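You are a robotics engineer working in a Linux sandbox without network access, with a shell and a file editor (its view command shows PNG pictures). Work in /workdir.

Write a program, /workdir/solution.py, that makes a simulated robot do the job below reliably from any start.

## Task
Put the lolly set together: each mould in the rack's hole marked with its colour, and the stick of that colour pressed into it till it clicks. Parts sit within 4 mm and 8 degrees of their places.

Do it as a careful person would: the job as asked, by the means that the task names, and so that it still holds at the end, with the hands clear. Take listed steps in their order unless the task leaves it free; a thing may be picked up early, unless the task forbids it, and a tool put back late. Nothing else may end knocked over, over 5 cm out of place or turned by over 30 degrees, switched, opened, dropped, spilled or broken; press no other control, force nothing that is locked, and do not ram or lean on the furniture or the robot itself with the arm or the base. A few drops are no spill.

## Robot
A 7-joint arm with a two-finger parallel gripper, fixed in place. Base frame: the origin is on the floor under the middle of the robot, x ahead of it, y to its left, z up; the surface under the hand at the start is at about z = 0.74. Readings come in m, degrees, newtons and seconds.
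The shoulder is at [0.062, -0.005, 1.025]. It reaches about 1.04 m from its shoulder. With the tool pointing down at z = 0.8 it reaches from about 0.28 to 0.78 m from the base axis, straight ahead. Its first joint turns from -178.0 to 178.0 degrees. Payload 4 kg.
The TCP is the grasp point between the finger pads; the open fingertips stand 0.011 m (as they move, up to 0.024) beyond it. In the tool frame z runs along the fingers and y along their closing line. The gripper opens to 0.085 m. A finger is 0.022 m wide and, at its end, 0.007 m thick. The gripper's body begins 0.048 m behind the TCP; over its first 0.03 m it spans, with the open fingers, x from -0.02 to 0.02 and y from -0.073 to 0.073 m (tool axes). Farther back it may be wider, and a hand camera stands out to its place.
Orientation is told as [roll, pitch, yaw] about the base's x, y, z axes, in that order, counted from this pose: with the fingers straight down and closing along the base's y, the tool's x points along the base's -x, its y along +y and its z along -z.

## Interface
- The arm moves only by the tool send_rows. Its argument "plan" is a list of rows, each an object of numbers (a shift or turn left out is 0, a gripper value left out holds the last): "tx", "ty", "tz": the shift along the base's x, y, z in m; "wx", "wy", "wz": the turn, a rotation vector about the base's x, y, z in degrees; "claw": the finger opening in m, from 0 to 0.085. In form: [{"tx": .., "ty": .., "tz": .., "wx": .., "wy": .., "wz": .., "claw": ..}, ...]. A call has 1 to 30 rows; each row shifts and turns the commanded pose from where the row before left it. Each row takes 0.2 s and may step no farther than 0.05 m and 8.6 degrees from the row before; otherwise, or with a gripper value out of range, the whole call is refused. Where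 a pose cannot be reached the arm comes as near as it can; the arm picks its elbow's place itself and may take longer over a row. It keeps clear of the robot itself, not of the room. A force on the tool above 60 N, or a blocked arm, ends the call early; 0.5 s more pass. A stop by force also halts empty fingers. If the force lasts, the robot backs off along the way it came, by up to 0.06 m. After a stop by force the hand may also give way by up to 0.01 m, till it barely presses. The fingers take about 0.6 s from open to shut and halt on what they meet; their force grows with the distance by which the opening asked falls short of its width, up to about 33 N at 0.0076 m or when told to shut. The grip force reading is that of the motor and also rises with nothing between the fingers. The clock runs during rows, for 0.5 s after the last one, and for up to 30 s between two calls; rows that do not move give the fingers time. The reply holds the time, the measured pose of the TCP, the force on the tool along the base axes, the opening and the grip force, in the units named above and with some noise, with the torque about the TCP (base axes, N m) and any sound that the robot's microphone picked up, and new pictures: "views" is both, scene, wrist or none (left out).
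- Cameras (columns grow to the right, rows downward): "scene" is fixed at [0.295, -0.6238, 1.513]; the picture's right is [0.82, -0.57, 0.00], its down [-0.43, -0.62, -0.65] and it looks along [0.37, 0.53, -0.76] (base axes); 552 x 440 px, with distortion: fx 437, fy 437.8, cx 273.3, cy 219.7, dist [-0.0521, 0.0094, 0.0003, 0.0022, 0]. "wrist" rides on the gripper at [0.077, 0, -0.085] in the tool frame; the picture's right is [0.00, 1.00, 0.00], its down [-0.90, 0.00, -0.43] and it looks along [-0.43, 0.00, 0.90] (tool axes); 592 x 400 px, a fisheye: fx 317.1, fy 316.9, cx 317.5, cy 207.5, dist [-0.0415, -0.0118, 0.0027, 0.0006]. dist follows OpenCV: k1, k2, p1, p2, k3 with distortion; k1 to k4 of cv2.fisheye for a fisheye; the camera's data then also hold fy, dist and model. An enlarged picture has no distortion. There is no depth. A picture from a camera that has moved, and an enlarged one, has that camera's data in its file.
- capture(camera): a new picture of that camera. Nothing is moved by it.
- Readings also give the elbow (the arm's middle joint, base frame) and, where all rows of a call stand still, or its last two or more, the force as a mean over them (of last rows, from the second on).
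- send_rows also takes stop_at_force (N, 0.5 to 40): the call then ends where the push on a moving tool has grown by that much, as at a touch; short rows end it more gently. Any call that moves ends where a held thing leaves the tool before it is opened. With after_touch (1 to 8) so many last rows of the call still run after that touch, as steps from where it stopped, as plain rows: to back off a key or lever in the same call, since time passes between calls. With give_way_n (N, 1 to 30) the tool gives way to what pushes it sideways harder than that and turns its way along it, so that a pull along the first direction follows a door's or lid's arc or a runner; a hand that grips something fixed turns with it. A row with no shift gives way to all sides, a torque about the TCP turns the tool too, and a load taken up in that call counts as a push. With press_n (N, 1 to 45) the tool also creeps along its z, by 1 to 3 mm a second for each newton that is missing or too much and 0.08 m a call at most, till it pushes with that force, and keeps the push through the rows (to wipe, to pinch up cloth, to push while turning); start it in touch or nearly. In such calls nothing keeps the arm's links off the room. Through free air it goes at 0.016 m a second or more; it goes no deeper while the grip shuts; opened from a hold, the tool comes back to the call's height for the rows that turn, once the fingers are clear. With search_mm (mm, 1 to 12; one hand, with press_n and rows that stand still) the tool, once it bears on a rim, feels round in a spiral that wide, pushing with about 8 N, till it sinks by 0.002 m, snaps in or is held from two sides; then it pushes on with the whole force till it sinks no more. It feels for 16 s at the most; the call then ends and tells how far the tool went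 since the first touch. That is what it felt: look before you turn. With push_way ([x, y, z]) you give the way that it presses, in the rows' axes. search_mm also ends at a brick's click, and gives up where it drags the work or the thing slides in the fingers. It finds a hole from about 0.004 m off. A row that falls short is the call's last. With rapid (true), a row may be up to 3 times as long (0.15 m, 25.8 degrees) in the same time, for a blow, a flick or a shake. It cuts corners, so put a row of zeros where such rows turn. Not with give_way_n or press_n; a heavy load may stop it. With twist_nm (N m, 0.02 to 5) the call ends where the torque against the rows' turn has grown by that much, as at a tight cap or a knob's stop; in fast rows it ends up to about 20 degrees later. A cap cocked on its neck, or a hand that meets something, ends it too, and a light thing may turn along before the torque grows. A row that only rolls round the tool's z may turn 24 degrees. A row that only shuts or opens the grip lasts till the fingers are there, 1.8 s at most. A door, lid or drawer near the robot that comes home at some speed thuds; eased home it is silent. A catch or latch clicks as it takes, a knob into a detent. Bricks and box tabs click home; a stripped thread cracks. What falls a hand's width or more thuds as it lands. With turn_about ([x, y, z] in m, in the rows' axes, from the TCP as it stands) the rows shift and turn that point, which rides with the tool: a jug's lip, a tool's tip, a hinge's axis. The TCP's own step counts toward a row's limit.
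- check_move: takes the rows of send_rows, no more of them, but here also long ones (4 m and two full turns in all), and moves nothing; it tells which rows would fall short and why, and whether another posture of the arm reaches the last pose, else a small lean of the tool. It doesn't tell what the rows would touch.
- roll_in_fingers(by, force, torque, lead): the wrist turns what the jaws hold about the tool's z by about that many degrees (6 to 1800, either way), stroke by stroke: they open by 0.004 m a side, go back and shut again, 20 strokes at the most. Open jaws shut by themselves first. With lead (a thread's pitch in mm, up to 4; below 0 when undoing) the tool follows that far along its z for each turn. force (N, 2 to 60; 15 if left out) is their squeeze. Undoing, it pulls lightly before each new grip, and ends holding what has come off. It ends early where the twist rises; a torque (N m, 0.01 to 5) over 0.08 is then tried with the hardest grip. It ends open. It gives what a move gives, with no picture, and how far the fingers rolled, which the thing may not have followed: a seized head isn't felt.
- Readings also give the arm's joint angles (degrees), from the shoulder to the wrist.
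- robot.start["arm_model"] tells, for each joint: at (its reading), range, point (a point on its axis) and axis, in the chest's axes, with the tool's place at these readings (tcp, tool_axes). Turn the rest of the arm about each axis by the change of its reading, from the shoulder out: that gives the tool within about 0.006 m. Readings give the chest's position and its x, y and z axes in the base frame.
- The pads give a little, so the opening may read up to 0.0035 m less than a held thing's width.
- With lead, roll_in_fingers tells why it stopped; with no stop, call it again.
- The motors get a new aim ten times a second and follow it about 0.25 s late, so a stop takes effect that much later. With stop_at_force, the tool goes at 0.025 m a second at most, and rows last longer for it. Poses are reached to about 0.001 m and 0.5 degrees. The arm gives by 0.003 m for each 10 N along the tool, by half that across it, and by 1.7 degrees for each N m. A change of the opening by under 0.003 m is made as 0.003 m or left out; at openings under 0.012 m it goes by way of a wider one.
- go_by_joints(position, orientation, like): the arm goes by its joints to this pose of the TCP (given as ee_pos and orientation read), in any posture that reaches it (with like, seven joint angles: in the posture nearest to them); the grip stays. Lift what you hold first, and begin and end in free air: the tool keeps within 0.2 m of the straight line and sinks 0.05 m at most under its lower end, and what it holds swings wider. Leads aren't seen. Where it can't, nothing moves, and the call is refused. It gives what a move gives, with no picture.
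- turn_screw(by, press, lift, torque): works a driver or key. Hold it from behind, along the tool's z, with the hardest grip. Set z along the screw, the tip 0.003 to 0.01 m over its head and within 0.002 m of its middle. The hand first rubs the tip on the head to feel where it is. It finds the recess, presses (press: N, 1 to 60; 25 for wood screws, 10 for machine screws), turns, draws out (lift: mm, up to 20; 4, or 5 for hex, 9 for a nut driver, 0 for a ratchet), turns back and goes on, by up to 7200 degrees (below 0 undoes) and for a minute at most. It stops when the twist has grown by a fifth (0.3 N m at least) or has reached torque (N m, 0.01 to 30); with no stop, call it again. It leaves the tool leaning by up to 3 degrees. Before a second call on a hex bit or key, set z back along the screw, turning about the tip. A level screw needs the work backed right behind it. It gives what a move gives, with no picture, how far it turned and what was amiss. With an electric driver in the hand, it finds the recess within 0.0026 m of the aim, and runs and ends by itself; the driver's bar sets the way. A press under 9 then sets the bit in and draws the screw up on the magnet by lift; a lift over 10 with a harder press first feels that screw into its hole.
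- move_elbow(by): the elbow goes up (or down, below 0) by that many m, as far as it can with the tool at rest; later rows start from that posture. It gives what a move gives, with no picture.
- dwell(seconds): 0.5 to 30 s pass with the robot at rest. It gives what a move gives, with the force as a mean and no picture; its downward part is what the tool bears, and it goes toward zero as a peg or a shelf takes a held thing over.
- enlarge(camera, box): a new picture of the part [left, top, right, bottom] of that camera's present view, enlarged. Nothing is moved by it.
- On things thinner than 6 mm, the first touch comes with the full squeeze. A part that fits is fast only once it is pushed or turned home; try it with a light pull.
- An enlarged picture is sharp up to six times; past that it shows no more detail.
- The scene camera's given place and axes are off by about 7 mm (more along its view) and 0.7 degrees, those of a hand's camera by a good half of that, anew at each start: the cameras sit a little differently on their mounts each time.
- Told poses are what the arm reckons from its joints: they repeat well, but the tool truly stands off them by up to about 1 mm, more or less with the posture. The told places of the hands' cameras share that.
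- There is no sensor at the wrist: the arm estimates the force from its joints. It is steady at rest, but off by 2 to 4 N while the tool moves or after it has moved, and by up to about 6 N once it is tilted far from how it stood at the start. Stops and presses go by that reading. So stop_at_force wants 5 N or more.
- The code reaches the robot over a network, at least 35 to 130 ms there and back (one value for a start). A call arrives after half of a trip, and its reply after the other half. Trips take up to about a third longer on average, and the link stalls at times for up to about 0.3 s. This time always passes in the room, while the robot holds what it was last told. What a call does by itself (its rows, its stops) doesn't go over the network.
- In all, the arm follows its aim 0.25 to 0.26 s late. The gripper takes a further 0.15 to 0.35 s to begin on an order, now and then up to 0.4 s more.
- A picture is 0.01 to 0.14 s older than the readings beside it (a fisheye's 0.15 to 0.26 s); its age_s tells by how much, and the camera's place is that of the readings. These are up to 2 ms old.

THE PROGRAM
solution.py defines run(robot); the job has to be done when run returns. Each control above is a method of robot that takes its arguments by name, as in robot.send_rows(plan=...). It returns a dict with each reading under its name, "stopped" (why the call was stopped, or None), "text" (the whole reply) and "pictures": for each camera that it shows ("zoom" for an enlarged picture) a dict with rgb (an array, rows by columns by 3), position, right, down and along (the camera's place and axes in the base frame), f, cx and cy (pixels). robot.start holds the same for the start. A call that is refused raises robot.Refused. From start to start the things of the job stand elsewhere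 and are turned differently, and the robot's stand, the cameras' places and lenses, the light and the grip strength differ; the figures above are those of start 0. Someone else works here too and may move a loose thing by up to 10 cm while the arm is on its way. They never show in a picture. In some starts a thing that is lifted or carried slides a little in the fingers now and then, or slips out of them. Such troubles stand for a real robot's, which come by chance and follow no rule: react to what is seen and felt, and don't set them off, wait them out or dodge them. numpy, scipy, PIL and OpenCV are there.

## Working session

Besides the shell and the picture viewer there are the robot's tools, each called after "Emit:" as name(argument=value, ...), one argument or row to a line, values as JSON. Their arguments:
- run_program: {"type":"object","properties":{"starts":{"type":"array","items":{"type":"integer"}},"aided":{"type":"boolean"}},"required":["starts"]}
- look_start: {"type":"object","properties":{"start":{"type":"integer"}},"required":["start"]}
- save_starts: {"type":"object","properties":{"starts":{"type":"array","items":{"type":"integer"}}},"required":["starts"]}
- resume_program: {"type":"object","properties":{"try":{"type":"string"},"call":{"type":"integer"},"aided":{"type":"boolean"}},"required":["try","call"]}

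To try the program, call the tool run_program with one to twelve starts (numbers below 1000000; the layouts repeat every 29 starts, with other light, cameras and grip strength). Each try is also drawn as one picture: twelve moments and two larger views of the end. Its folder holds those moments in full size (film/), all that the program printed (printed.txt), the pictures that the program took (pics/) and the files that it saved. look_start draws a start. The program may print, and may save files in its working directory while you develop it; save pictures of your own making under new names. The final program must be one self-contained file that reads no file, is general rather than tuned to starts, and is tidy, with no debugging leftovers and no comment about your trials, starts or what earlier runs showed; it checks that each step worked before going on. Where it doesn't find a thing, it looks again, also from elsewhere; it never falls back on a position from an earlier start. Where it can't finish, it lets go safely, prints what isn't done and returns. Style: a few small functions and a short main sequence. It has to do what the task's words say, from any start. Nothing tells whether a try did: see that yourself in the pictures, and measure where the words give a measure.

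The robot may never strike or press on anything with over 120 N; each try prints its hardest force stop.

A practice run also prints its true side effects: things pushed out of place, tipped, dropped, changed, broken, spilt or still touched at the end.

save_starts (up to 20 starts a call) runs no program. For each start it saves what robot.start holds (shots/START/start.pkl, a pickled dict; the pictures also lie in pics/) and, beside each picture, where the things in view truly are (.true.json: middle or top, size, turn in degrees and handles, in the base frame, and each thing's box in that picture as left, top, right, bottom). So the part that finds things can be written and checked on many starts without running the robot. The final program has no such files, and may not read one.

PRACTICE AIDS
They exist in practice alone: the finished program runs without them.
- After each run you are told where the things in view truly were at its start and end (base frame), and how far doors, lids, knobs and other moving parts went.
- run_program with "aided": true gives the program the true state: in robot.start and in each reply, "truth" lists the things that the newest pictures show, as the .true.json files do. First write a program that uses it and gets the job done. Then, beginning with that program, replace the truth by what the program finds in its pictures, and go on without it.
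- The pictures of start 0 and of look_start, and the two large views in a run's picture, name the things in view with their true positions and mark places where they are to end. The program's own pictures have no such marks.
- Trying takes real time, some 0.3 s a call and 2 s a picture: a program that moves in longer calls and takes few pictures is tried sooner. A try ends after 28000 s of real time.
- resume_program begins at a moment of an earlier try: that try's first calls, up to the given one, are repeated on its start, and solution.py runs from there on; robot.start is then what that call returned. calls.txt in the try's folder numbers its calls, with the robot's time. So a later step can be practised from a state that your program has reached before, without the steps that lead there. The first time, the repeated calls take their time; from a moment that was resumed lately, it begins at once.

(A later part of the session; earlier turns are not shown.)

```bash
cd /workdir && cat src/35_clutter.py src/40_parts.py src/50_joints.py
```

```text
class Clutter:
    """Whatever else covers the table's wood, taken as a low solid."""

    CELL, HEIGHT = 0.004, TABLE + 0.035

    def __init__(self, views, known):
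        line = np.arange(-1, 1, self.CELL)
        grid = np.stack([*np.meshgrid(line, line, indexing="ij"), np.full((len(line),) * 2, self.HEIGHT - 0.008)], -1)
        wood, other = np.zeros((2, *grid.shape[:2]), bool)
        for view in views:
            pixels = view.project(grid)
            rgb = view.sample(view.rgb, pixels)
            seen = (view.sample(view.open, pixels) > 0.99) & (rgb.max(-1) > 40)
            warm = (chroma(rgb) - view.camera.cast) @ WOOD > 0.4 * WOOD @ WOOD
            wood, other = wood | seen & warm, other | seen & ~warm
        covered = other & ~wood & (np.min([solid.distance(grid) for solid in known], axis=0) > 0.02)
        covered = cv2.morphologyEx(covered.astype(np.uint8), cv2.MORPH_OPEN, np.ones((9, 9)))
        self.gaps = self.CELL * cv2.distanceTransform(1 - covered, cv2.DIST_L2, 5)

    def extent(self):
        return TABLE * UP, np.array([0.9, 0.9, self.HEIGHT - TABLE])

    def distance(self, points):
        i, j = np.moveaxis(np.clip(np.round((points[..., :2] + 1) / self.CELL).astype(int), 0, len(self.gaps) - 1), -1, 0)
        return np.hypot(self.gaps[i, j], np.maximum(points[..., 2] - self.HEIGHT, 0))
# Convex pieces as (place along the axis, radius). The axis points the way that is down in the finished set.
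PROFILES = {
    "mould": [[(-0.039, 0.0197), (0.037, 0.0143), (0.039, 0.0123)]],
    "stick": [[(-0.049, 0.006), (-0.047, 0.0082), (-0.0137, 0.0082)], [(-0.0137, 0.0235), (-0.0104, 0.0235)],
              [(-0.0104, 0.0165), (-0.0065, 0.0165), (-0.0035, 0.015)], [(-0.0035, 0.004), (0.045, 0.004), (0.049, 0.002)]],
}

SEAT = {"mould": 0.785, "stick": 0.8145}  # heights of the parts' middles in the finished set
SLOPES = {"mould": (-0.071, -1e6, 1e6), "stick": (0.466, -0.38)}  # of the axis of a part at rest; it is laid down at the first


class Part:
    """A mould or a stick at one pose."""

    def __init__(self, colour, kind, centre, axis):
        self.colour, self.kind, self.centre, self.axis = colour, kind, np.array(centre, float), unit(np.array(axis, float))
        self.name = f"{colour} {kind}"

    def at(self, centre, axis):
        return Part(self.colour, self.kind, centre, axis)

    def rings(self, count=32):
        """For each convex piece, the points on its circles."""
        circle = heading(np.arange(count) * 2 * np.pi / count)[:, :2] @ np.array(across(self.axis))
        return [np.vstack([self.centre + s * self.axis + r * circle for s, r in piece]) for piece in PROFILES[self.kind]]

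    def extent(self):
        return self.centre, np.full(3, 0.05)

    def distance(self, points):
        along = (points - self.centre) @ self.axis
        off = np.sqrt(np.maximum(np.sum((points - self.centre) ** 2, axis=-1) - along ** 2, 0))
        return np.min([outside(np.stack([np.maximum(s[0] - along, along - s[-1]), off - np.interp(along, s, r)], -1))
                       for s, r in (np.transpose(piece) for piece in PROFILES[self.kind])], axis=0)

    def moved(self, shift, turn):
        return self.at(shift + turn @ self.centre, turn @ self.axis)

    def near(self, other, distance, degrees):
        return np.linalg.norm(self.centre - other.centre) < distance and self.axis @ other.axis >= np.cos(np.radians(degrees))

    def laid(self, spot, level, slope):
        """The same on the table at a spot, its axis rising by this slope in a level direction."""
        part = self.at(spot, level + slope * UP)
        return self.at(part.centre + (TABLE - np.vstack(part.rings())[:, 2].min()) * UP, part.axis)


class Window:
    """The square of a view round a point, redrawn in cells of one size: where it shows a colour, and where that
    tells something about a part there."""

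    def __init__(self, view, middle, colour, fixtures, twin=None, cell=0.001, reach=0.07):
        self.origin, self.cell, self.half = view.place()[0], cell, int(reach / cell)
        self.range = np.linalg.norm(middle - self.origin)
        self.axes = np.column_stack([*across(unit(middle - self.origin)), unit(middle - self.origin)])
        steps = np.arange(-self.half, self.half + 1) * cell
        grid = middle + np.stack(np.meshgrid(steps, steps), -1) @ self.axes[:, :2].T
        pixels, rays = view.project(grid), unit(grid - self.origin)
        gloss = cv2.getStructuringElement(cv2.MORPH_ELLIPSE, (2 * round(0.003 / cell) + 1,) * 2)
        self.seen = cv2.morphologyEx(np.clip(3 * view.sample(view.masks[colour], pixels) - 1, 0, 1), cv2.MORPH_CLOSE, gloss)
        hidden = np.any([view.sample(view.open, pixels) < 0.5, view.sample(view.rgb, pixels).max(-1) < 30]
                        + [view.sample(view.masks[c], pixels) > 0.5 for c in COLOURS if c != colour]
                        + [box.hit(self.origin, rays) < self.range for f in fixtures for box in f.boxes()], axis=0)
        shared = self.draw(twin) > 0 if twin else np.zeros_like(hidden)
        for patch in (p for f in fixtures for p in f.patches(colour)):
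            shared |= np.isfinite(patch.hit(self.origin, rays))
        hidden, shared = (cv2.dilate(m.astype(np.float32), np.ones((2 * round(0.002 / cell) + 1,) * 2)) for m in (hidden, shared))
        self.weight = view.sample(view.frame, pixels) * (1 - self.seen * shared) * (1 - (1 - self.seen) * hidden)
        self.sharpness = min(1.0, view.focal[0] / self.range / 1500)

    def cells(self, points):
        q = (points - self.origin) @ self.axes
        return q[..., :2] / np.maximum(q[..., 2:], 0.01) * (self.range / self.cell) + self.half

    def draw(self, part, fine=4):
        size = 2 * self.half + 1
        image = np.zeros((size * fine, size * fine), np.uint8)
        for ring in part.rings():
            corners = np.round(((self.cells(ring) + 0.5) * fine - 0.5) * 16).astype(np.int32)
            cv2.fillConvexPoly(image, cv2.convexHull(corners), 255, shift=4)
        return cv2.resize(image, (size, size), interpolation=cv2.INTER_AREA).astype(np.float32) / 255


def windows_on(views, middle, colour, fixtures, twin=None, most=5, **sizes):
    """Windows on a point from the nearest views that have it in sight."""
    around = middle + 0.025 * np.vstack([np.eye(3), -np.eye(3)])
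    worth = [v.sample(v.open, v.project(around)).mean() * v.focal[0] / np.linalg.norm(middle - v.place()[0]) for v in views]
    return [Window(views[i], middle, colour, fixtures, twin, **sizes) for i in np.argsort(worth)[::-1][:most] if worth[i] > 200]


def agreement(part, windows):
    """How well the part's outline matches its colour in the windows (0 to 1), and how much of it they could show."""
    both = either = shown = 0.0
    for window in windows:
        drawn = window.draw(part)
        near = cv2.dilate(drawn, np.ones((2 * round(0.006 / window.cell) + 1,) * 2))
        both += np.sum(window.weight * np.minimum(drawn, window.seen))
        either += np.sum(window.weight * np.maximum(drawn, window.seen * near))
        shown += np.sum(window.weight * drawn) / max(drawn.sum(), 1)
    return both / max(either, 1), shown


def refine(part, windows, shifts, turns, steps=8):
    """Fit a part's outline to the windows. The shifts (m) and turns (degrees) tell how it may be expected to be off."""
    doubts = np.vstack([np.c_[shifts, 0 * shifts] / 0.001, np.c_[0 * turns, turns] / 1.5])
    basis = (unit(doubts) * np.repeat([0.001, np.radians(1.5)], 3)).T
    prior, free = np.diag(1 / np.linalg.norm(doubts, axis=1)), np.eye(len(doubts))

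    def posed(x):
        return part.at(part.centre + basis[:3] @ x, spin(basis[3:] @ x) @ part.axis)

    def misses(x, blur):
        trial = posed(x)
        images = [w.sharpness * cv2.GaussianBlur(w.weight * (w.draw(trial) - w.seen), (0, 0), blur)[::2, ::2] for w in windows]
        return np.concatenate([image.ravel() for image in images] + [prior @ x])

    x = np.zeros(len(free))
    for blur in np.linspace(3, 1.3, steps):
        miss = misses(x, blur)
        slopes = np.column_stack([(misses(x + 0.3 * blur * e, blur) - misses(x - 0.3 * blur * e, blur)) / (0.6 * blur) for e in free])
        x -= np.clip(np.linalg.solve(slopes.T @ slopes + 0.02 * free, slopes.T @ miss), -2 * blur, 2 * blur)
    return posed(x)


def attitudes(part, stands):
    """Groups of like poses in which a part may stand or lie near its place: on the table, or on or in a stand."""
    levels = heading(np.radians(np.arange(0, 360, 15)))
    slopes = SLOPES[part.kind] + (0.1,) * (part.kind == "stick")
    groups = [[part.laid(part.centre, level, slope) for level in (levels if abs(slope) < 1 else levels[:1])] for slope in slopes]
    tops = [f.holes[0, 2] for f in stands if f.pose is not None and f.boxes()[0].distance(part.centre) < 0.05]
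    groups += [[p.at(p.centre + (top - TABLE) * UP, p.axis) for p in group] for top in tops for group in groups]
    heights = [SEAT[part.kind]] + [0.801, 0.82] * (part.kind == "stick")
    return groups + [[part.at([*part.centre[:2], z], -UP) for z in heights]] * bool(tops)


def search(groups, spot, windows):
    """For each group, the pose near a spot that explains most of the colour in the windows, with that gain."""
    line = np.arange(-0.04, 0.0401, 0.002)
    shifts = np.stack([*np.meshgrid(line, line), np.zeros((len(line),) * 2)], -1)
    gains = [np.pad(w.weight * (2 * w.seen - 1), 24) for w in windows]
    moves = [(w.cells(spot + shifts) - w.half + 24).astype(np.float32) for w in windows]

    def best_place(part):
        gain = sum(cv2.remap(cv2.matchTemplate(g, w.draw(part, 2), cv2.TM_CCORR), m, None, cv2.INTER_LINEAR)
                   for w, g, m in zip(windows, gains, moves))
        return gain.max(), part.at(part.centre + shifts.reshape(-1, 3)[gain.argmax()], part.axis)

    return [max(map(best_place, group), key=first) for group in groups]


def settle(part, windows):
    """Refine a part that is at rest. It is taken to rest freely on the table unless another pose matches clearly better."""
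    side, tilt = across(part.axis)[0], 1.5 if part.kind == "mould" else 6.0
    slides, swing = 0.02 * np.eye(3)[:2], 30 * UP[None]
    rests = [part.laid(part.centre, np.cross(side, UP), slope) for slope in SLOPES[part.kind]]
    rests = [rest for rest in rests if rest.near(part, 0.012, 20) and rest.centre[2] > part.centre[2] - 0.004]
    free = refine(part, windows, np.vstack([slides, 0.0015 * UP]), np.vstack([swing, tilt * side, tilt * np.cross(side, UP)]))
    fits = [free] + [refine(rest, windows, slides, swing) for rest in rests]
    for fit in fits:
        match, fit.shown = agreement(fit, windows)
        fit.match = match - 0.035 * (fit is free and bool(rests))
    return max(fits, key=lambda fit: fit.match)


def colour_spots(colour, views, fixtures):
    """The places above the table where the views show a colour that no print explains, the most seen first."""
    spots = []
    for view in views:
        seen = blobs(view.masks[colour] * view.open, 25)
        if len(seen):
            origin, rays = view.place()[0], view.rays(seen)
            printed = np.any([np.isfinite(p.hit(origin, rays)) for f in fixtures for p in f.patches(colour)], axis=0)
            spots += [s for s in view.on_level(seen, 0.772)[~printed] if np.hypot(*s[:2]) < 1.15 and np.linalg.norm(s - origin) < 0.8]
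    spots, middles = np.reshape(spots, (-1, 3)), []
    while len(spots):
        near = np.linalg.norm(spots[:, None] - spots, axis=-1) < 0.025
        middles.append(spots[near[near.sum(1).argmax()]].mean(0))
        spots = spots[np.linalg.norm(spots - middles[-1], axis=1) > 0.03]
    return middles


def find_parts(scene, colour, views, kinds, twin=None):
    """Those of the wanted kinds of one colour that the views show. `twin` is the other part of it, if known."""
    guesses = []
    for spot in colour_spots(colour, views, scene.fixtures)[:8]:
        if windows := windows_on(views, spot, colour, scene.fixtures, twin, cell=0.002, reach=0.1):
            here = search([g for kind in PROFILES for g in attitudes(Part(colour, kind, spot, UP), scene.stands)], spot, windows)
            guesses += [guess for guess in here if guess[1].kind == max(here, key=first)[1].kind in kinds]
    most, best = max(guesses, key=first, default=(0, None))
    if most <= 0:
        return []
    windows = windows_on(views, best.centre, colour, scene.stands, twin)
    rivals = [p for gain, p in sorted(guesses, key=first, reverse=True) if gain > 0.75 * most and p.kind == best.kind and p.near(best, 0.03, 180)]
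    part = max((settle(p, windows) for p in rivals[:3]), key=lambda p: p.match - 0.05 * (p.axis[2] > 0.9))
    return [part] + (find_parts(scene, colour, views, [k for k in kinds if k != part.kind], part) if len(kinds) > 1 else [])
SHOULDER = np.array([0.06, 0.0, 1.0248])
UPPER_ARM, FOREARM, HAND = 0.4208, 0.3143, 0.3095
LIMITS = np.array([175, 126, 175, 145, 175, 117, 175])
SWIVELS = np.radians(np.arange(-60, 61, 7.5))
FLANGE = np.diag([-1.0, -1.0, 1.0])
FINGERS_DOWN = np.diag([-1.0, 1.0, -1.0])


def turns(angles, i, j):
    """Rotations by these angles from axis i toward axis j."""
    matrices = np.tile(np.eye(3), (*np.shape(angles), 1, 1))
    matrices[..., i, i] = matrices[..., j, j] = np.cos(angles)
    matrices[..., j, i] = np.sin(angles)
    matrices[..., i, j] = -np.sin(angles)
    return matrices


def forward(joints):
    """The elbow, the wrist, the TCP and the tool's axes at these joint angles."""
    q = np.moveaxis(np.radians(joints), -1, 0)
    upper = turns(q[0], 0, 1) @ turns(q[1], 2, 0)
    fore = upper @ turns(q[2], 1, 0) @ turns(q[3], 2, 0)
    axes = fore @ turns(q[4], 1, 0) @ turns(q[5], 2, 0) @ turns(q[6], 1, 0) @ FLANGE
    elbow = SHOULDER + UPPER_ARM * upper[..., 2]
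    wrist = elbow + FOREARM * fore[..., 2]
    return elbow, wrist, wrist + HAND * axes[..., 2], axes


def postures(tcps, axes):
    """The joint angles that bring the tool to each place: for each, one row per branch and swivel of the elbow."""
    to_wrist = (tcps - HAND * axes[:, 2] - SHOULDER)[:, None]
    span = np.linalg.norm(to_wrist, axis=-1, keepdims=True)
    if span.max() > UPPER_ARM + FOREARM - 0.002 or span.min() < 0.24:
        return None
    line = to_wrist / span
    top = unit(UP - line * line[..., 2:])
    along = (span ** 2 + UPPER_ARM ** 2 - FOREARM ** 2) / (2 * span)
    elbow = along * line + np.sqrt(UPPER_ARM ** 2 - along ** 2) * (np.c_[np.cos(SWIVELS)] * top + np.c_[np.sin(SWIVELS)] * np.cross(line, top))
    branches = []
    for lean in (1, -1):
        q1, q2 = np.arctan2(lean * elbow[..., 1], lean * elbow[..., 0]), lean * np.arccos(elbow[..., 2] / UPPER_ARM)
        upper = turns(q1, 0, 1) @ turns(q2, 2, 0)
        fore = np.einsum("...ji,...j->...i", upper, to_wrist - elbow) / FOREARM
        q3, q4 = -np.arctan2(fore[..., 1], fore[..., 0]), np.arccos(fore[..., 2])
        hand = np.swapaxes(upper @ turns(q3, 1, 0) @ turns(q4, 2, 0), -1, -2) @ axes @ FLANGE
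        for bend in (1, -1):
            q5, q6 = -np.arctan2(bend * hand[..., 1, 2], bend * hand[..., 0, 2]), bend * np.arccos(np.clip(hand[..., 2, 2], -1, 1))
            branches.append(np.stack([q1, q2, q3, q4, q5, q6, -np.arctan2(bend * hand[..., 2, 1], -bend * hand[..., 2, 0])], -1))
    return np.degrees(np.concatenate(branches, axis=1))


def easiest_posture(tcps, axes, coming_from):
    """The cost and the joint angles (a row for each place) of the easiest way to follow a line of places."""
    joints = postures(np.array(tcps), axes)
    if joints is None:
        return np.inf, None
    slack = np.minimum((LIMITS - np.abs(joints)).min(-1), np.minimum(np.abs(joints[..., 5]) - 8, joints[..., 3] - 8)).min(0)
    cost = (10 / np.maximum(slack, 1)) ** 2 + np.tile(SWIVELS, 4) ** 2 + np.abs(joints[0] - coming_from).max(-1) / 300
    cost += (np.abs(joints[..., 2]).max(0) / 120) ** 2 + (np.ptp(joints, axis=0).max(-1) / 60) ** 4
    cost += 0.7 * (joints[0, :, 5] * coming_from[5] < 0)
    cost[slack < 3] = np.inf
    return cost.min(), joints[:, cost.argmin()]


def steer(joints, tcps):
    """These rows of joint angles, with the shoulder and the elbow changed to bring the TCP to these places."""
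    for _ in range(6):
        now = forward(joints)[2]
        slopes = np.stack([forward(joints + e)[2] - now for e in np.eye(7)[:4]], -1)
        steps = np.linalg.solve(np.swapaxes(slopes, 1, 2) @ slopes + 1e-6 * np.eye(4), np.swapaxes(slopes, 1, 2) @ (tcps - now)[..., None])
        joints = np.clip(joints + np.pad(np.clip(steps[..., 0], -12, 12), ((0, 0), (0, 3))), 3 - LIMITS, LIMITS - 3)
    return joints


def paths(start, goal):
    """Joint angles from a start to a goal: the straight way, then ever wider ones with the TCP on a low arch."""
    yield 0, np.array([start, goal])
    shares = np.linspace(0, 1, int(np.abs(goal - start).max() / 35) + 4)[1:-1, None]
    ends = forward(np.array([start, goal]))[2] - SHOULDER
    polar = np.c_[np.hypot(ends[:, 0], ends[:, 1]), np.arctan2(ends[:, 1], ends[:, 0]), ends[:, 2]]
    arch, dice = np.sqrt(np.sin(np.pi * shares)), np.random.default_rng(0)
    for size in np.linspace(0, 1, 200):
        bulge = np.r_[dice.normal(size=2) * 0.15 * size, dice.uniform(0, 0.04 + 0.25 * size)]
        reach, bearing, height = (polar[0] + shares * (polar[1] - polar[0]) + arch * bulge).T
        joints = start + shares * (goal - start) + arch * dice.normal(size=7) * size * [0, 0, 30, 0, 50, 50, 50]
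        yield size, np.vstack([start, steer(joints, SHOULDER + reach[:, None] * heading(bearing) + np.outer(height, UP)), goal])
```

```bash
cd /workdir && cat src/60_plans.py
```

```text
SAFE_HEIGHT = 0.84  # above any loose part on the table
ASTRIDE = 0.074  # the opening for the drainer's top

Grip = namedtuple("Grip", "part width opening cost")  # the part as it lies in the tool's axes
Stance = namedtuple("Stance", "cost tcp axes empty loaded joints")  # the ways out without and with the part
Move = namedtuple("Move", "cost grip take put goal")  # the stances at a part and at its goal


class Scene:
    """What is known of the things on the table."""

    def __init__(self):
        self.rack, self.drainer, self.leaflet = self.fixtures = make_rack(), make_drainer(), make_leaflet()
        self.stands = self.rack, self.drainer
        self.parts, self.clutter, self.clicked = {}, [], set()
        self.spots, self.table, self.room = [], None, None
        self.tries, self.alarms, self.slides = Counter(), 0, []

    def solids(self, *but):
        boxes = [box for f in self.fixtures if f.name not in but for box in f.boxes()]
        return boxes + self.clutter + [p for p in self.parts.values() if p.name not in but]

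    def mark_bounds(self):
        """The table reaches at least as far as the things on it, and no wall stands between them and the robot."""
        self.spots += [p.centre for p in self.parts.values()] + [f.world(f.edges[:, :3]) for f in self.fixtures if f.pose is not None]
        robot = SHOULDER + 0.3 * heading(np.arange(12) * np.pi / 6)
        self.table, self.room = (ConvexHull(np.vstack(points)[:, :2]).equations for points in (self.spots, self.spots + [robot]))

    def home(self, part):
        """The part as it stands in the finished set."""
        spot, mould = self.rack.world(self.rack.holes[COLOURS.index(part.colour)]), self.twin(part)
        if part.kind == "stick" and mould and self.is_home(mould):
            spot = mould.centre
        return part.at([*spot[:2], SEAT[part.kind]], -UP)

    def is_home(self, part):
        return part.near(self.home(part), 0.012, 10)

    def twin(self, part):
        """The other part of the same colour, if its place is known."""
        return next((p for p in self.parts.values() if p.colour == part.colour and p.kind != part.kind), None)

    def is_free(self, place):
        """Whether no part of another colour is where this one is to go."""
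        others = [p for p in self.parts.values() if p.colour != place.colour]
        return gaps(np.vstack(place.rings(12)), 0, others).min() > 0.002

    def can_fit(self, part):
        """Whether a part's place in the set is ready for it."""
        mould = self.twin(part)
        return self.is_free(self.home(part)) and (part.kind == "mould" or bool(mould and self.is_home(mould)))

    def left_to_do(self):
        done = [n for n, p in self.parts.items() if self.is_home(p) and (p.kind == "mould" or p.colour in self.clicked)]
        return [name for kind, colour in product(PROFILES, COLOURS) if (name := f"{colour} {kind}") not in done]


def beyond(bounds, points):
    """How far the points lie outside a convex area."""
    return np.zeros(points.shape[:-1]) if bounds is None else (points[..., :2] @ bounds[:, :2].T + bounds[:, 2]).max(-1)


def gaps(points, radii, solids):
    """The gap from each ball to the nearest solid, up to 0.03 m."""
    radii, gap = np.broadcast_to(radii, points.shape[:-1]), np.full(points.shape[:-1], 0.03)
    low, high = points.reshape(-1, 3).min(0) - 0.08, points.reshape(-1, 3).max(0) + 0.08
    for solid in solids:
        middle, reach = solid.extent()
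        if np.all((middle + reach > low) & (middle - reach < high)):
            near = np.all(np.abs(points - middle) < reach + radii[..., None] + 0.03, axis=-1)
            gap[near] = np.minimum(gap[near], solid.distance(points[near]) - radii[near])
    return gap


def risk(gap):
    return np.where(gap > 0.0012, (0.004 / np.maximum(gap, 0.0012)) ** 2, np.inf)


def hand_gaps(opening, tcps, axes, solids):
    """The hand's least gap to the solids and to the table at each pose, with more to spare away from the fingers."""
    balls = hand_balls(opening)
    radii = balls[:, 3] + 0.07 * np.clip(-0.02 - balls[:, 2], 0, 0.15)
    points = tcps[..., None, :] + balls[:, :3] @ np.swapaxes(axes, -1, -2)
    return gaps(points, radii, solids).min(-1), (points[..., 2] - radii).min(-1) - TABLE


def between(corners, step):
    """Points along the straight lines from corner to corner."""
    return np.vstack([corners[:1]] + [np.linspace(a, b, int(np.abs(b - a).max() / step) + 2)[1:] for a, b in zip(corners, corners[1:])])


def frames(axis, rolls=0.0):
    return np.column_stack([*across(axis), axis]) @ turns(rolls, 0, 1)


@lru_cache
def grips(kind, to_fit):
    """The ways to hold a kind of part. Those `to_fit` leave it free to go into its place."""
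    if kind == "mould":
        spots, slants = [(-0.030, 0.015, 0.0385), (-0.027, 0.008, 0.0385)], (0, 12, 24, 36, 48, 60, 75)
        if not to_fit:
            spots += [(0.026, 0.012, 0.031)]
            slants += (90, 120, 135, 150, 180)
    else:
        spots, slants = [(-0.029, 0.011, 0.016), (-0.0295, 0.004, 0.016), (-0.037, 0.003, 0.016)], (0, 15, 30, 45, 55, 62, 70, 78)
        if not to_fit:
            spots += [(-0.012, 0.008, 0.047), (0.018, 0.007, 0.008), (0.036, 0.007, 0.008)]
            slants = (0, 30, 45, 60, 75, 90, 105, 115, 130, 145, 160, 175)
    ways = []
    for (place, depth, width), slant in product(spots, np.radians(sorted({s * side for s in slants for side in (1, -1)}))):
        axis = np.array([np.sin(slant), 0, np.cos(slant)])
        ways.append((Part("", kind, (fingertip(width) - depth) * UP - place * axis, axis), width, 0.7 * (abs(place) > 0.035)))
    if kind == "stick" and not to_fit:  # the flange, pinched by its faces
        pinches = [(0.010, 0.0105, 0.0102), (0.0215, -0.002, 0.0102), (0.029, -0.008, 0.0033)]
        for (x, z, width), left, side in product(pinches, (1, -1), (1, -1)):
            centre = [x * left, (0.0137 - width / 2) * side, fingertip(width) + z]
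            ways.append((Part("", kind, centre, [0, side, 0]), width, 0.01 / width))
    found = []
    for part, width, extra in ways:
        cost = extra + risk(hand_gaps(width + 0.014, np.outer(np.arange(0, -0.06, -0.01), UP), np.eye(3), [part])[0].min())
        found += [Grip(part, width, width + spare, cost + tight) for spare, tight in ((0.024, 0), (0.011, 0.8)) if np.isfinite(cost)]
    return found


def ways_out(grip, part, tcp, axes, solids):
    """Ways to lift a part, each as a cost and corners: straight up, or first drawn out from under something."""
    points = np.vstack(part.rings(12))
    top = (SAFE_HEIGHT - min(points[:, 2].min(), tcp[2] - 0.025)) * UP
    ways = [[0 * UP, top]]
    if part.axis[2] > -0.8:
        ways += [[0 * UP, 0.002 * UP + slide, top + slide] for far in (0.02, 0.035, 0.055, 0.08) for slide in far * heading(np.arange(12) * np.pi / 6)]
    least = np.minimum(gaps(points, 0, solids).min(), 0.003) - 0.0007
    for way in ways:
        shifts = between(np.array(way), 0.006)
        if part.axis[2] <= -0.8 or gaps(points + shifts[:, None], 0, solids).min() >= least:
            cost = risk(hand_gaps(grip.width, tcp + shifts[::2], axes, solids)[0].min())
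            if np.isfinite(cost):
                yield cost + 0.3 * (len(way) - 2), tcp + np.array(way)


def stance(scene, grip, part, coming_from, loaded_first=False):
    """The best pose of the hand round a part that it holds with this grip, and the ways from there; or None."""
    solids = scene.solids(part.name)
    axes = frames(part.axis, np.radians(np.arange(0, 360, 12))) @ frames(grip.part.axis).T
    tcps = part.centre - axes @ grip.part.centre
    wrists = tcps - HAND * axes[..., 2]
    keep = (axes[:, 2, 2] < -0.15) & (beyond(scene.room, wrists) < 0.08) & (np.linalg.norm(wrists - SHOULDER, axis=1) < UPPER_ARM + FOREARM)
    floors = hand_gaps(grip.width, tcps, axes, [])[1]
    keep &= floors > 0.002
    if keep.any():
        keep[keep] = np.isfinite(risk(hand_gaps(grip.opening, tcps[keep], axes[keep], solids)[0]))
    options = []
    for tcp, tool, floor in zip(tcps[keep], axes[keep], floors[keep]):
        rise = max(SAFE_HEIGHT - TABLE - floor, 0.06)
        for length in (min(rise / -tool[2, 2], 0.11), 0.04, 0.02):
            back = -length * tool[:, 2]
            empty = tcp + np.array([0 * UP, back, back + (rise - back[2]) * UP])
            ease = easiest_posture([tcp + rise * UP, tcp] if loaded_first else empty[::-1], tool, coming_from)[0]
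            if np.isfinite(ease):
                cost = risk(hand_gaps(grip.opening, between(empty, 0.012), tool, solids)[0].min()) + 0.5 * risk(floor) + tool[2, 2] + 1
                options.append((cost + ease - length, cost, tcp, tool, empty))
                if cost + ease < 4:
                    break
    best = None
    for bound, cost, tcp, tool, empty in sorted(options, key=first)[:6]:
        if bound >= (best.cost - 0.1 if best else np.inf):
            break
        for lift, loaded in islice(ways_out(grip, part, tcp, tool, solids), 4):
            line = [*loaded[::-1], *empty[1:]] if loaded_first else [*empty[::-1], *loaded[1:]]
            ease, joints = easiest_posture(line, tool, coming_from)
            if cost + lift + ease < (best.cost if best else np.inf) and arm_gap(joints, solids) > 0.02:
                best = Stance(cost + lift + ease, tcp, tool, empty, loaded, joints)
            if len(loaded) == 2:
                break
    return best


def follow(old, part, to):
    """A stance, carried along with its part to a pose nearby."""
    turn = spin(np.cross(part.axis, to.axis))
    tcp = to.centre + turn @ (old.tcp - part.centre)
    return old._replace(tcp=tcp, axes=turn @ old.axes, empty=old.empty - old.tcp + tcp, loaded=old.loaded - old.tcp + tcp)


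def arm_gap(joints, solids):
    elbow, wrist = forward(joints)[:2]
    points = np.linspace(elbow, wrist, 7)
    return min(gaps(points, 0.05, solids).min(), points[..., 2].min() - TABLE - 0.1)


def holds(scene, part, to_fit, joints):
    """The best ways to take a part where it is, each as a cost, a grip and a stance. A grip tried before costs more."""
    found = [(grip.cost + take.cost + 1.5 * scene.tries[part.name, grip.part], grip, take)
             for grip in grips(part.kind, to_fit) if (take := stance(scene, grip, part, joints))]
    return sorted(found, key=first)[:12]


def plan_move(scene, part, to_fit, joints):
    """The cheapest move of a part to its place in the set, or else to where it can be gripped anew; or None."""
    best, options = None, holds(scene, part, to_fit, joints)
    goals = [(0, scene.home(part))] if to_fit or not options else beds(scene, part, joints)
    for (cost, grip, take), (extra, goal) in product(options, goals):
        if cost + extra < (best.cost - 0.5 if best else np.inf):
            put = stance(scene, grip, goal, take.joints[-1], loaded_first=True)
            if put and cost + extra + put.cost < (best.cost if best else np.inf):
                best = Move(cost + extra + put.cost, grip, take, put, goal)
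    return best


def best_move(scene, parts, joints):
    """An easy move of one of these parts: straight to its place if one can go there with room to spare."""
    moves = []
    for to_fit, easy, enough in ((True, 6, 9), (False, 11, np.inf)):
        for part in parts:
            if (scene.can_fit(part) or not to_fit) and (move := plan_move(scene, part, to_fit, joints)):
                moves.append(move._replace(cost=move.cost + (0 if to_fit else scene.tries[part.name])))
                if moves[-1].cost < easy:
                    return moves[-1]
        if moves and min(move.cost for move in moves) < enough:
            return min(moves, key=lambda move: move.cost)
    return None


def next_move(scene, tcp, joints):
    """What to do next: the moulds, then the sticks, and if neither can be done, clear away what hems them in."""
    loose = [p for n, p in scene.parts.items() if n in scene.left_to_do() and scene.tries[n] < 8]
    loose.sort(key=lambda p: np.linalg.norm(p.centre - tcp) + 0.1 * scene.tries[p.name])
    moulds = [p for p in loose if p.kind == "mould"]
    sticks = [p for p in loose if p.kind == "stick" and scene.can_fit(p)]
    spots = [q.centre for p in moulds + sticks for q in (p, scene.home(p))]
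    others = [p for p in loose if p not in moulds + sticks and any(np.linalg.norm(p.centre - spot) < 0.12 for spot in spots)]
    return best_move(scene, moulds, joints) or best_move(scene, sticks, joints) or best_move(scene, others, joints)


def free_spots(scene, part):
    """Places on the table with room round them, each with a cost."""
    line = np.arange(-0.7, 0.71, 0.02)
    spots = np.stack([*np.meshgrid(line, line), np.full((len(line),) * 2, TABLE + 0.03)], -1).reshape(-1, 3)
    spots = spots[beyond(scene.table, spots) < 0.02]
    reach = np.linalg.norm((spots - SHOULDER)[:, :2], axis=1)
    room = np.min([solid.distance(spots) for solid in scene.solids(part.name)], axis=0)
    costs = (0.06 / np.clip(room, 0.01, 0.1)) ** 2 + 8 * (reach - 0.45) ** 2 + 0.5 * np.linalg.norm(spots - part.centre, axis=1)
    costs[(room < 0.06) | (reach < 0.28)] = np.inf
    while np.isfinite(costs.min()):
        spot = spots[costs.argmin()]
        yield costs.min(), spot
        costs[np.linalg.norm(spots - spot, axis=1) < 0.08] = np.inf


def beds(scene, part, joints):
    """Poses in which to put a part down for a new grip, each with a cost that includes getting it to its place."""
    poses = []
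    for cost, spot in islice(free_spots(scene, part), 8):
        outward = unit((spot - SHOULDER) * [1, 1, 0])
        poses += [(cost + abs(abs(turn) - 75) / 40, part.laid(spot, spin(np.radians(turn) * UP) @ outward, SLOPES[part.kind][0]))
                  for turn in (-75, 75, -55, 55, -100, 100)]
        poses += [(cost, part.laid(spot, 0, -1))] * (part.kind == "mould")
    if part.kind == "stick" and scene.drainer.pose is not None:
        poses += [(5, part.at(hole - 0.0035 * UP, -UP)) for hole in scene.drainer.world(scene.drainer.holes)]
    onward = [(g.cost + s.cost, g) for g in grips(part.kind, True) if g.cost < 1.2 and (s := stance(scene, g, scene.home(part), joints, True))]
    onward.sort(key=first)
    found = []
    for cost, bed in sorted(poses, key=first):
        if sum(total < 10 for total, _ in found) < 10 and scene.is_free(bed):
            found.append((cost + next((more + s.cost for more, g in onward if (s := stance(scene, g, bed, joints))), 20), bed))
    return sorted(found, key=first)[:12]


def drainer_shift(scene):
    """How to slide the drainer: back to where it stood, or else, once, off a part that it hems in; or None."""
    drainer = scene.drainer
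    if scene.slides or drainer.pose is None:
        return -sum(scene.slides) if np.linalg.norm(sum(scene.slides)) > 0.015 else None
    loose = [p for p in scene.parts.values() if not scene.is_home(p)]
    if any(drainer.boxes()[0].distance(p.centre) < 0.08 for p in loose):
        away = heading(drainer.pose[2] + np.pi / 2)
        away *= np.sign(away[:2] @ (drainer.pose - scene.rack.pose)[:2])
        edges = drainer.world(drainer.edges[:, :3])
        return next((far * away for far in (0.11, 0.09, 0.07) if beyond(scene.table, edges + far * away).max() < 0.04), 0.05 * away)
    return None


def plan_slide(scene, shift, joints):
    """The easiest way to take the drainer across its top and slide it: a cost, corners, the tool's axes, joint angles."""
    ways = []
    for along, turn in product((0, 0.033, -0.033, 0.066, -0.066), (0, np.pi)):
        axes = spin((scene.drainer.pose[2] + turn) * UP) @ FINGERS_DOWN
        corners = scene.drainer.world(np.array([along, 0, 0.812])) + np.array([0.08 * UP, 0 * UP, shift, shift + 0.08 * UP])
        ease, postures_on_way = easiest_posture(corners, axes, joints)
        gap = hand_gaps(ASTRIDE, between(corners, 0.01), axes, scene.solids("drainer"))[0].min()
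        ways.append((ease + risk(gap) + 10 * abs(along), corners, axes, postures_on_way))
    return min(ways, key=first)


def route(scene, start, goal, opening, held=None, floor=SAFE_HEIGHT):
    """Joint angles to pass through so that the arm keeps clear of everything, with its load low over the table; or None."""
    solids = scene.solids() + [Box([*SHOULDER[:2], 0.85], [0.06, 0.06, 0.25])]
    load = np.vstack(held.rings(8)) if held else np.zeros((1, 3))

    def margins(joints):
        _, wrist, tcps, axes = forward(joints)
        points = tcps[:, None] + load @ np.swapaxes(axes, -1, -2)
        gap, height = hand_gaps(opening, tcps, axes, solids)
        return np.array([min(gap.min(), gaps(points, 0, solids).min(), arm_gap(joints, solids[:-1])),
                         min(height.min() + TABLE, points[..., 2].min()), -beyond(scene.room, np.vstack([wrist, tcps])).max(),
                         -beyond(scene.table, tcps).max() * bool(held), -tcps[:, 2].max() * bool(held)])

    least = np.minimum([0.02, floor, -0.08, -0.02, 0], margins(np.array([start, goal])) - [0.003, 0.004, 0.01, 0.01, 0.05])
    leeway = np.array([0, 0, 0, 0.2, 0.3])
    for size, corners in paths(start, goal):
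        if corners[:, 3].min() > 5 and all(np.all(margins(between(corners, step)) >= least - size * leeway) for step in (12, 2.5)):
            return between(corners, 60)[1:]
    return None
```

```bash
cd /workdir && cat src/70_arm.py src/80_survey.py src/85_checks.py
```

```text
CAMERA = np.array([0.077, 0.0, -0.085])  # in the tool's axes
OPEN = 0.085


class Setback(Exception):
    """A step did not go as planned, so what is known of the table is in doubt."""


class Arm:
    """The robot's moves and pictures. `grip` tells what the hand holds and how."""

    def __init__(self, robot, scene):
        self.robot, self.scene, self.camera = robot, scene, Camera(robot.start["pictures"]["wrist"])
        self.grip, self.opening, self.clicked = None, OPEN, False
        self.note(robot.start)

    def held(self):
        return self.grip and self.grip.part.moved(self.tcp, self.axes)

    def note(self, reading):
        self.reading, self.tcp, self.joints = reading, np.array(reading["ee_pos"]), np.array(reading["joint angles"])
        self.axes = Rotation.from_euler("xyz", reading["orientation"], degrees=True).as_matrix() @ FINGERS_DOWN
        self.width = reading["gripper_width"]
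        self.clicked |= bool(self.grip and self.grip.part.kind == "stick" and re.search(r"heard:.*(snap|click)", reading["text"]))
        log("   >", reading["time_s"], self.tcp, reading["orientation"], "F", reading["wrist_force"], "w", self.width, reading["gripper_force"], self.joints.round(0), extra(reading))  #D
        if self.grip and self.width < 0.35 * self.grip.width:
            name, self.grip = self.grip.part.name, None
            raise Setback(f"the {name} slipped out of the fingers")
        return reading["stopped"]

    def send(self, rows, **options):
        log("  rows", len(rows), options)  #D
        try:
            return self.note(self.robot.send_rows(plan=rows, **options))
        except self.robot.Refused as refusal:
            raise Setback(f"a move was refused: {refusal}")

    def claw(self, opening):
        if opening != self.opening:
            self.opening = opening
            self.send([{"claw": opening}])

    def glide(self, corners, axes=None, step=0.02, **options):
        """Go in straight lines through these places. Gives why it stopped early, if it did."""
        shifts = np.diff(between(np.array([self.tcp, *corners]), step), axis=0)
        turn = Rotation.from_matrix((self.axes if axes is None else axes) @ self.axes.T).as_rotvec(degrees=True)
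        split = int(np.linalg.norm(turn) / len(shifts) / 6) + 1
        rows = [dict(zip(("tx", "ty", "tz", "wx", "wy", "wz"), map(float, np.r_[shift, turn / len(shifts)] / split)))
                for shift in shifts for _ in range(split)]
        for done in range(0, len(rows), 30):
            if stopped := self.send(rows[done:done + 30], **options):
                return stopped
        return None

    def rise(self):
        """Lift the hand and what it holds straight up above the loose parts."""
        lowest = TABLE + hand_gaps(round(self.width, 3), self.tcp, self.axes, [])[1]
        if self.grip:
            lowest = min(lowest, np.vstack(self.held().rings())[:, 2].min())
        if lowest < SAFE_HEIGHT - 0.003:
            self.glide([self.tcp + (SAFE_HEIGHT - lowest) * UP], step=0.005, stop_at_force=15)

    def travel(self, goal, floor=SAFE_HEIGHT):
        """Go by the joints to a posture, round everything in the way. Tells whether there was a way."""
        stops = route(self.scene, self.joints, goal, round(self.width, 3), self.grip and self.grip.part, floor)
        if stops is None: log("NOROUTE", goal)  #D
        return stops is not None and all(self.swing(joints) for joints in stops)

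    def swing(self, joints, halvings=2):
        """Go straight to these joint angles, in shorter steps if that is refused. Tells whether it got there."""
        tcp, axes = forward(joints)[2:]
        orientation = Rotation.from_matrix(axes @ FINGERS_DOWN).as_euler("xyz", degrees=True)
        log("  go", joints.round(0))  #D
        try:
            reading = self.robot.go_by_joints(position=tcp.tolist(), orientation=orientation.tolist(), like=joints.tolist())
        except self.robot.Refused:
            log("REFUSED", halvings, self.joints.round(0), joints.round(0), bool(self.grip))  #D
            return halvings > 0 and all(self.swing(stop, halvings - 1) for stop in ((self.joints + joints) / 2, joints))
        if stopped := self.note(reading):
            raise Setback(f"the arm stopped on its way: {stopped}")
        return True

    def view(self):
        """A picture from the hand at rest."""
        self.send([{"tz": 0.0}], views="wrist")
        balls = hand_balls(round(self.width, 3))
        hand, parts = np.c_[self.tcp + balls[:, :3] @ self.axes.T, balls[:, 3]], [*self.scene.parts.values(), self.held()]
        view = View(self.reading["pictures"]["wrist"], self.camera, hand, filter(None, parts))
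        keep(self, view)  #D
        return view

    def look(self, target, lean, distance, turn=0, floor=SAFE_HEIGHT + 0.03):
        """A list of one view of a place, at about `lean` degrees from straight down and `turn` degrees from outward.
        It is empty where the arm can't get there."""
        level = spin(np.radians(turn) * UP) @ unit((target - SHOULDER) * [1, 1, 0])
        for more, farther in product((0, 8, -8, 16, -16, 25, -25, 35), (0, 0.05, 0.12)):
            sight, ahead = (np.sin(a) * level - np.cos(a) * UP for a in np.radians([lean + more, lean + more + 12]))
            side = np.cross(UP, -level)
            axes = np.column_stack([np.cross(side, ahead), side, ahead])
            tcp = target - (distance + farther) * sight - axes @ CAMERA
            cost, joints = easiest_posture([tcp], axes, self.joints)
            gap, height = hand_gaps(OPEN, tcp, axes, self.scene.solids())
            if cost < 3 and gap > 0.025 and TABLE + height > floor + 0.01 and beyond(self.scene.room, tcp - HAND * ahead) < 0.08:
                return [self.view()] if self.travel(joints[0], floor) else []
        return []
def table_bearing(picture):
    """The direction in which the coloured things lie, by the scene camera."""
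    view = View(picture, Camera(picture))
    spots = view.on_level(np.argwhere(sum(view.masks.values()) > 0.5)[:, ::-1], 0.78) - SHOULDER
    spots = spots[np.abs(np.hypot(spots[:, 0], spots[:, 1]) - 0.6) < 0.3]
    return np.median(np.arctan2(spots[:, 1], spots[:, 0])) if len(spots) else 0.0


def fan(arm, bearing, offsets, reach, lean, distance, floor=0.9):
    """Views of the table at some distance from the shoulder, in directions so many degrees off a bearing."""
    order = 1 if np.arctan2(*(arm.tcp - SHOULDER)[1::-1]) < bearing else -1
    targets = [(SHOULDER + reach * heading(bearing + order * np.radians(d))) * [1, 1, 0] + 0.77 * UP for d in offsets]
    return [view for target in targets for view in arm.look(target, lean, distance, floor=floor)]


def locate(fixture, views, finder=find_by_marks, turn=False):
    """Confirm a fixture's pose, or else find it anew. Tells whether enough of its edges were met."""
    old, mount = fixture.pose, views[0].camera.mount
    for anew in (False, True):
        fixture.pose = finder(fixture, views)[0] if anew else old
        if fixture.pose is not None:
            share = fit_fixtures([fixture], views, turn=turn)[0]
            log("locate", anew, fixture.pose, share)  #D
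            if share > 0.27:
                return True
            views[0].camera.mount = mount
    fixture.pose = old
    return False


def survey_fixtures(arm, scene):
    """Look over the table, and find the rack, the leaflet and the drainer. Gives the views."""
    fresh = scene.room is None
    bearing = table_bearing(arm.robot.start["pictures"]["scene"]) if fresh else np.arctan2(*(scene.rack.pose - SHOULDER)[1::-1])
    high = 1.03 if fresh else 0.9
    views = fan(arm, bearing, (-33, 0, 33), 0.52, 12, 0.46, high) or [arm.view()]
    if fresh:
        shares = fit_fingers(views, arm.tcp, arm.axes)
        log("fingers", shares, arm.camera.mount)  #D
    if not locate(scene.rack, views, turn=fresh):
        views += fan(arm, bearing, (-70, -35, 0, 35, 70), 0.62, 25, 0.46, high)
        if not locate(scene.rack, views, turn=fresh):
            raise Setback("the rack is not to be seen")
    out = scene.rack.pose[:2] - SHOULDER[:2]
    bearing, reach = np.arctan2(out[1], out[0]), np.linalg.norm(out)
    for offsets in ([0], [-25, 25]) if scene.leaflet.pose is None else ():
        views += fan(arm, bearing, offsets, reach + 0.16, 33, 0.52, high)
        if locate(scene.leaflet, views):
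            break
    for lean in (-6, 20):
        views += fan(arm, bearing, (-30, 0, 30), reach - 0.02, lean, 0.36)
        if locate(scene.drainer, views, partial(find_by_edges, middle=scene.rack.pose[:2] - 0.1 * unit(out))):
            break
    shares = fit_fixtures([f for f in scene.fixtures if f.pose is not None], views, turn=fresh)
    log("fixtures", shares, [f.pose for f in scene.fixtures], arm.camera.mount)  #D
    return views


def find_colour(scene, colour, expected, views):
    """The parts of one colour: where they are expected, if the views bear that out, or else wherever they are."""
    found = []
    for part in expected:
        windows = windows_on(views, part.centre, colour, scene.stands, next((p for p in expected if p is not part), None))
        if colour in scene.clicked:
            part.match, part.shown = agreement(part, windows)
            found += [part] if part.match > 0.35 else []
        elif (seen := settle(part, windows)).match > 0.75 and seen.shown > 0.4:
            found.append(seen)
    missing = [kind for kind in PROFILES if kind not in [p.kind for p in found]]
    return found + (find_parts(scene, colour, views, missing, *found) if missing else [])


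def more_views(arm, scene, unsure):
    """Batches of views: of the parts that were poorly seen, under the drainer, and all over the table."""
    bearing = np.arctan2(*(scene.rack.pose - SHOULDER)[1::-1])
    for turn in (0, 70, -70):
        yield [view for part in unsure() for view in arm.look(part.centre, 35, 0.27, turn)]
    if scene.drainer.pose is not None:
        yield [view for hole in scene.drainer.world(scene.drainer.holes[1::2]) for view in arm.look(hole - 0.04 * UP, 45, 0.27)]
    for offsets, reach, lean in (((-50, 0, 50), 0.3, -15), ((-35, 0, 35), 0.75, 20), ((-100, -65, 65, 100), 0.5, 12)):
        yield fan(arm, bearing, offsets, reach, lean, 0.42)


def survey(arm, scene):
    """Find everything afresh, looking from more places till every part is plainly seen."""
    seated = {name for name, part in scene.parts.items() if scene.is_home(part)}
    views, found = survey_fixtures(arm, scene), {}
    for name in sorted(seated):
        scene.parts[name] = scene.home(scene.parts[name])
    expected = list(scene.parts.values())

    def unsure():
        return [p for p in found.values() if (p.match < 0.75 or p.shown < 0.8) and not (p.name in seated and scene.is_home(p))]

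    for batch in chain([views], more_views(arm, scene, unsure)):
        views = views if batch is views else views + batch
        sure = Counter(p.colour for p in found.values() if p not in unsure())
        for colour in (c for c in COLOURS if batch and sure[c] < len(PROFILES)):
            for part in find_colour(scene, colour, [p for p in expected if p.colour == colour], views):
                log("found", part.name, part.centre, part.axis, (part.match, part.shown))  #D
                found[part.name] = part
        scene.parts = {name: part for name, part in found.items() if part.match > 0.45 or part in expected}
        scene.mark_bounds()
        if len(found) == len(COLOURS) * len(PROFILES) and not unsure():
            break
    scene.clicked -= {p.colour for p in scene.parts.values() if not scene.is_home(p)}
    scene.clutter = scene.clutter or [Clutter(views, scene.solids())]
def alarm(scene, what):
    scene.alarms += 1
    raise Setback(f"{what} is not where it was")


def check_colours(arm, scene, view):
    """A Setback if the view shows a colour near the hand where no part or label is known to be."""
    origin = view.place()[0]
    known = [(part, 0.008) for part in scene.parts.values()] + [(arm.held(), 0.025)] * bool(arm.grip)
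    for colour in COLOURS:
        pixels = np.argwhere(view.masks[colour] * view.open > 0.6)[::4, ::-1]
        if len(pixels):
            rays, spots = view.rays(pixels), view.on_level(pixels, 0.775)
            stray = np.linalg.norm((spots - arm.tcp)[:, :2], axis=1) < 0.2
            for patch in (p for f in scene.fixtures for p in f.patches(colour)):
                stray &= np.isinf(Box(patch.middle, patch.half + 0.005, patch.axes).hit(origin, rays))
            for part, slack in ((p, s) for p, s in known if p.colour == colour):
                depths = np.linalg.norm(part.centre - origin) + np.arange(-0.05, 0.051, 0.004)
                stray &= part.distance(origin + depths[:, None, None] * rays).min(0) > slack
            area = 4 * np.sum((np.linalg.norm(spots[stray] - origin, axis=1) / view.focal[0]) ** 2)
            if area > 0.00005: log("stray", colour, round(area * 1e6))  #D
            if area > 0.0003 * 1.5 ** scene.alarms:
                alarm(scene, f"something {colour}")


def check_stands(scene, view):
    """Refit the rack and the drainer where the view looks down on enough of them; a Setback if one was moved."""
    for stand in (s for s in scene.stands if s.pose is not None):
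        old, points = stand.pose, stand.world(stand.edges[:, :3])
        rays = points - view.place()[0]
        shown = view.sample(view.bare, view.project(points)) > 0.99
        if np.mean(shown & (unit(rays)[:, 2] < -0.7) & (np.linalg.norm(rays, axis=1) < 0.4)) > 0.35:
            share = fit_fixtures([stand], [view], (0.004, 0.001))[0]
            shift = np.linalg.norm(stand.world(stand.edges[:, :3]) - points, axis=1)[shown].mean()
            log("fixture", "rack" if stand is scene.rack else "drainer", (shown.mean(), share, shift * 1000), (stand.pose - old) * [1000, 1000, 57])  #D
            stand.pose = stand.pose if share > 0.35 and shift < 0.005 else old
            if (share < 0.2 or share > 0.5 and shift >= 0.005) and scene.alarms < 3:
                alarm(scene, f"the {stand.name}")


def find_again(scene, part, view):
    """A part's pose by one view. A low view tells little of a shift along its line of sight."""
    windows = windows_on([view], part.centre, part.colour, scene.stands, scene.twin(part))
    seen = settle(part, windows)
    log("sight", part.name, (seen.centre - part.centre) * 1000, seen.centre, seen.axis, (seen.match, seen.shown))  #D
    if seen.shown < 0.2:
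        return part
    if seen.match < (0.9 if part.kind == "stick" else 0.75):
        others = find_parts(scene, part.colour, [view], [part.kind], scene.twin(part))
        seen = max([seen] + others, key=lambda p: p.match * (p.shown > 0.2))
        log("searched", seen.centre, seen.axis, (seen.match, seen.shown))  #D
    if seen.match < 0.65:
        raise Setback(f"the {part.name} is not where it was")
    ray, shift = unit(part.centre - view.place()[0]), seen.centre - part.centre
    if ray[2] > -0.7 and abs(shift @ (level := unit(ray * [1, 1, 0])) * ray[2]) < 0.004:
        return seen.at(seen.centre - (shift @ level) * level, seen.axis)
    return seen


def sight(arm, scene, part):
    """Look at a part and what is round it. Gives its pose, or None if it has shifted: that is seen to from above."""
    view = arm.view()
    scene.parts[part.name] = seen = find_again(scene, part, view)
    check_stands(scene, view)
    check_colours(arm, scene, view)
    if seen.near(part, 0.007, 10):
        return seen
    for view in arm.look(seen.centre, 15, 0.27) if unit(seen.centre - view.place()[0])[2] > -0.8 else ():
        scene.parts[part.name] = find_again(scene, seen, view)
    return None


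def sight_in_hand(arm, scene, view, trust):
    """Update how the held part lies in the fingers. A new pose must match better by `trust`, a far one by more."""
    part, pads = arm.held(), arm.tcp + 0.015 * arm.axes[:, 2]
    windows = windows_on([view], part.centre, part.colour, scene.stands, scene.twin(part))
    best = max(agreement(part, windows)[0] + trust, 0.4), part
    for doubt, swing in ((1, 0), (3, 0), (3, -20), (3, 20), (3, -45), (3, 45)):
        if best[0] < 0.92:
            turn = spin(np.radians(swing) * arm.axes[:, 1])
            shifts, turns = (doubt * (arm.axes * sizes).T for sizes in ([0.0015, 0.00035, 0.0015], [1, 2, 1]))
            seen = refine(part.moved(pads - turn @ pads, turn), windows, shifts, turns)
            best = max(best, (agreement(seen, windows)[0] - 0.015 * (doubt - 1) - 0.001 * abs(swing), seen), key=first)
    old = arm.grip.part  #D
    arm.grip = arm.grip._replace(part=best[1].moved(-arm.tcp @ arm.axes, arm.axes.T))
    log("inhand", old.centre * 1000, arm.grip.part.centre * 1000, old.axis, arm.grip.part.axis, (best[0], agreement(best[1], windows)[1]), "world", best[1].centre, best[1].axis)  #D
```

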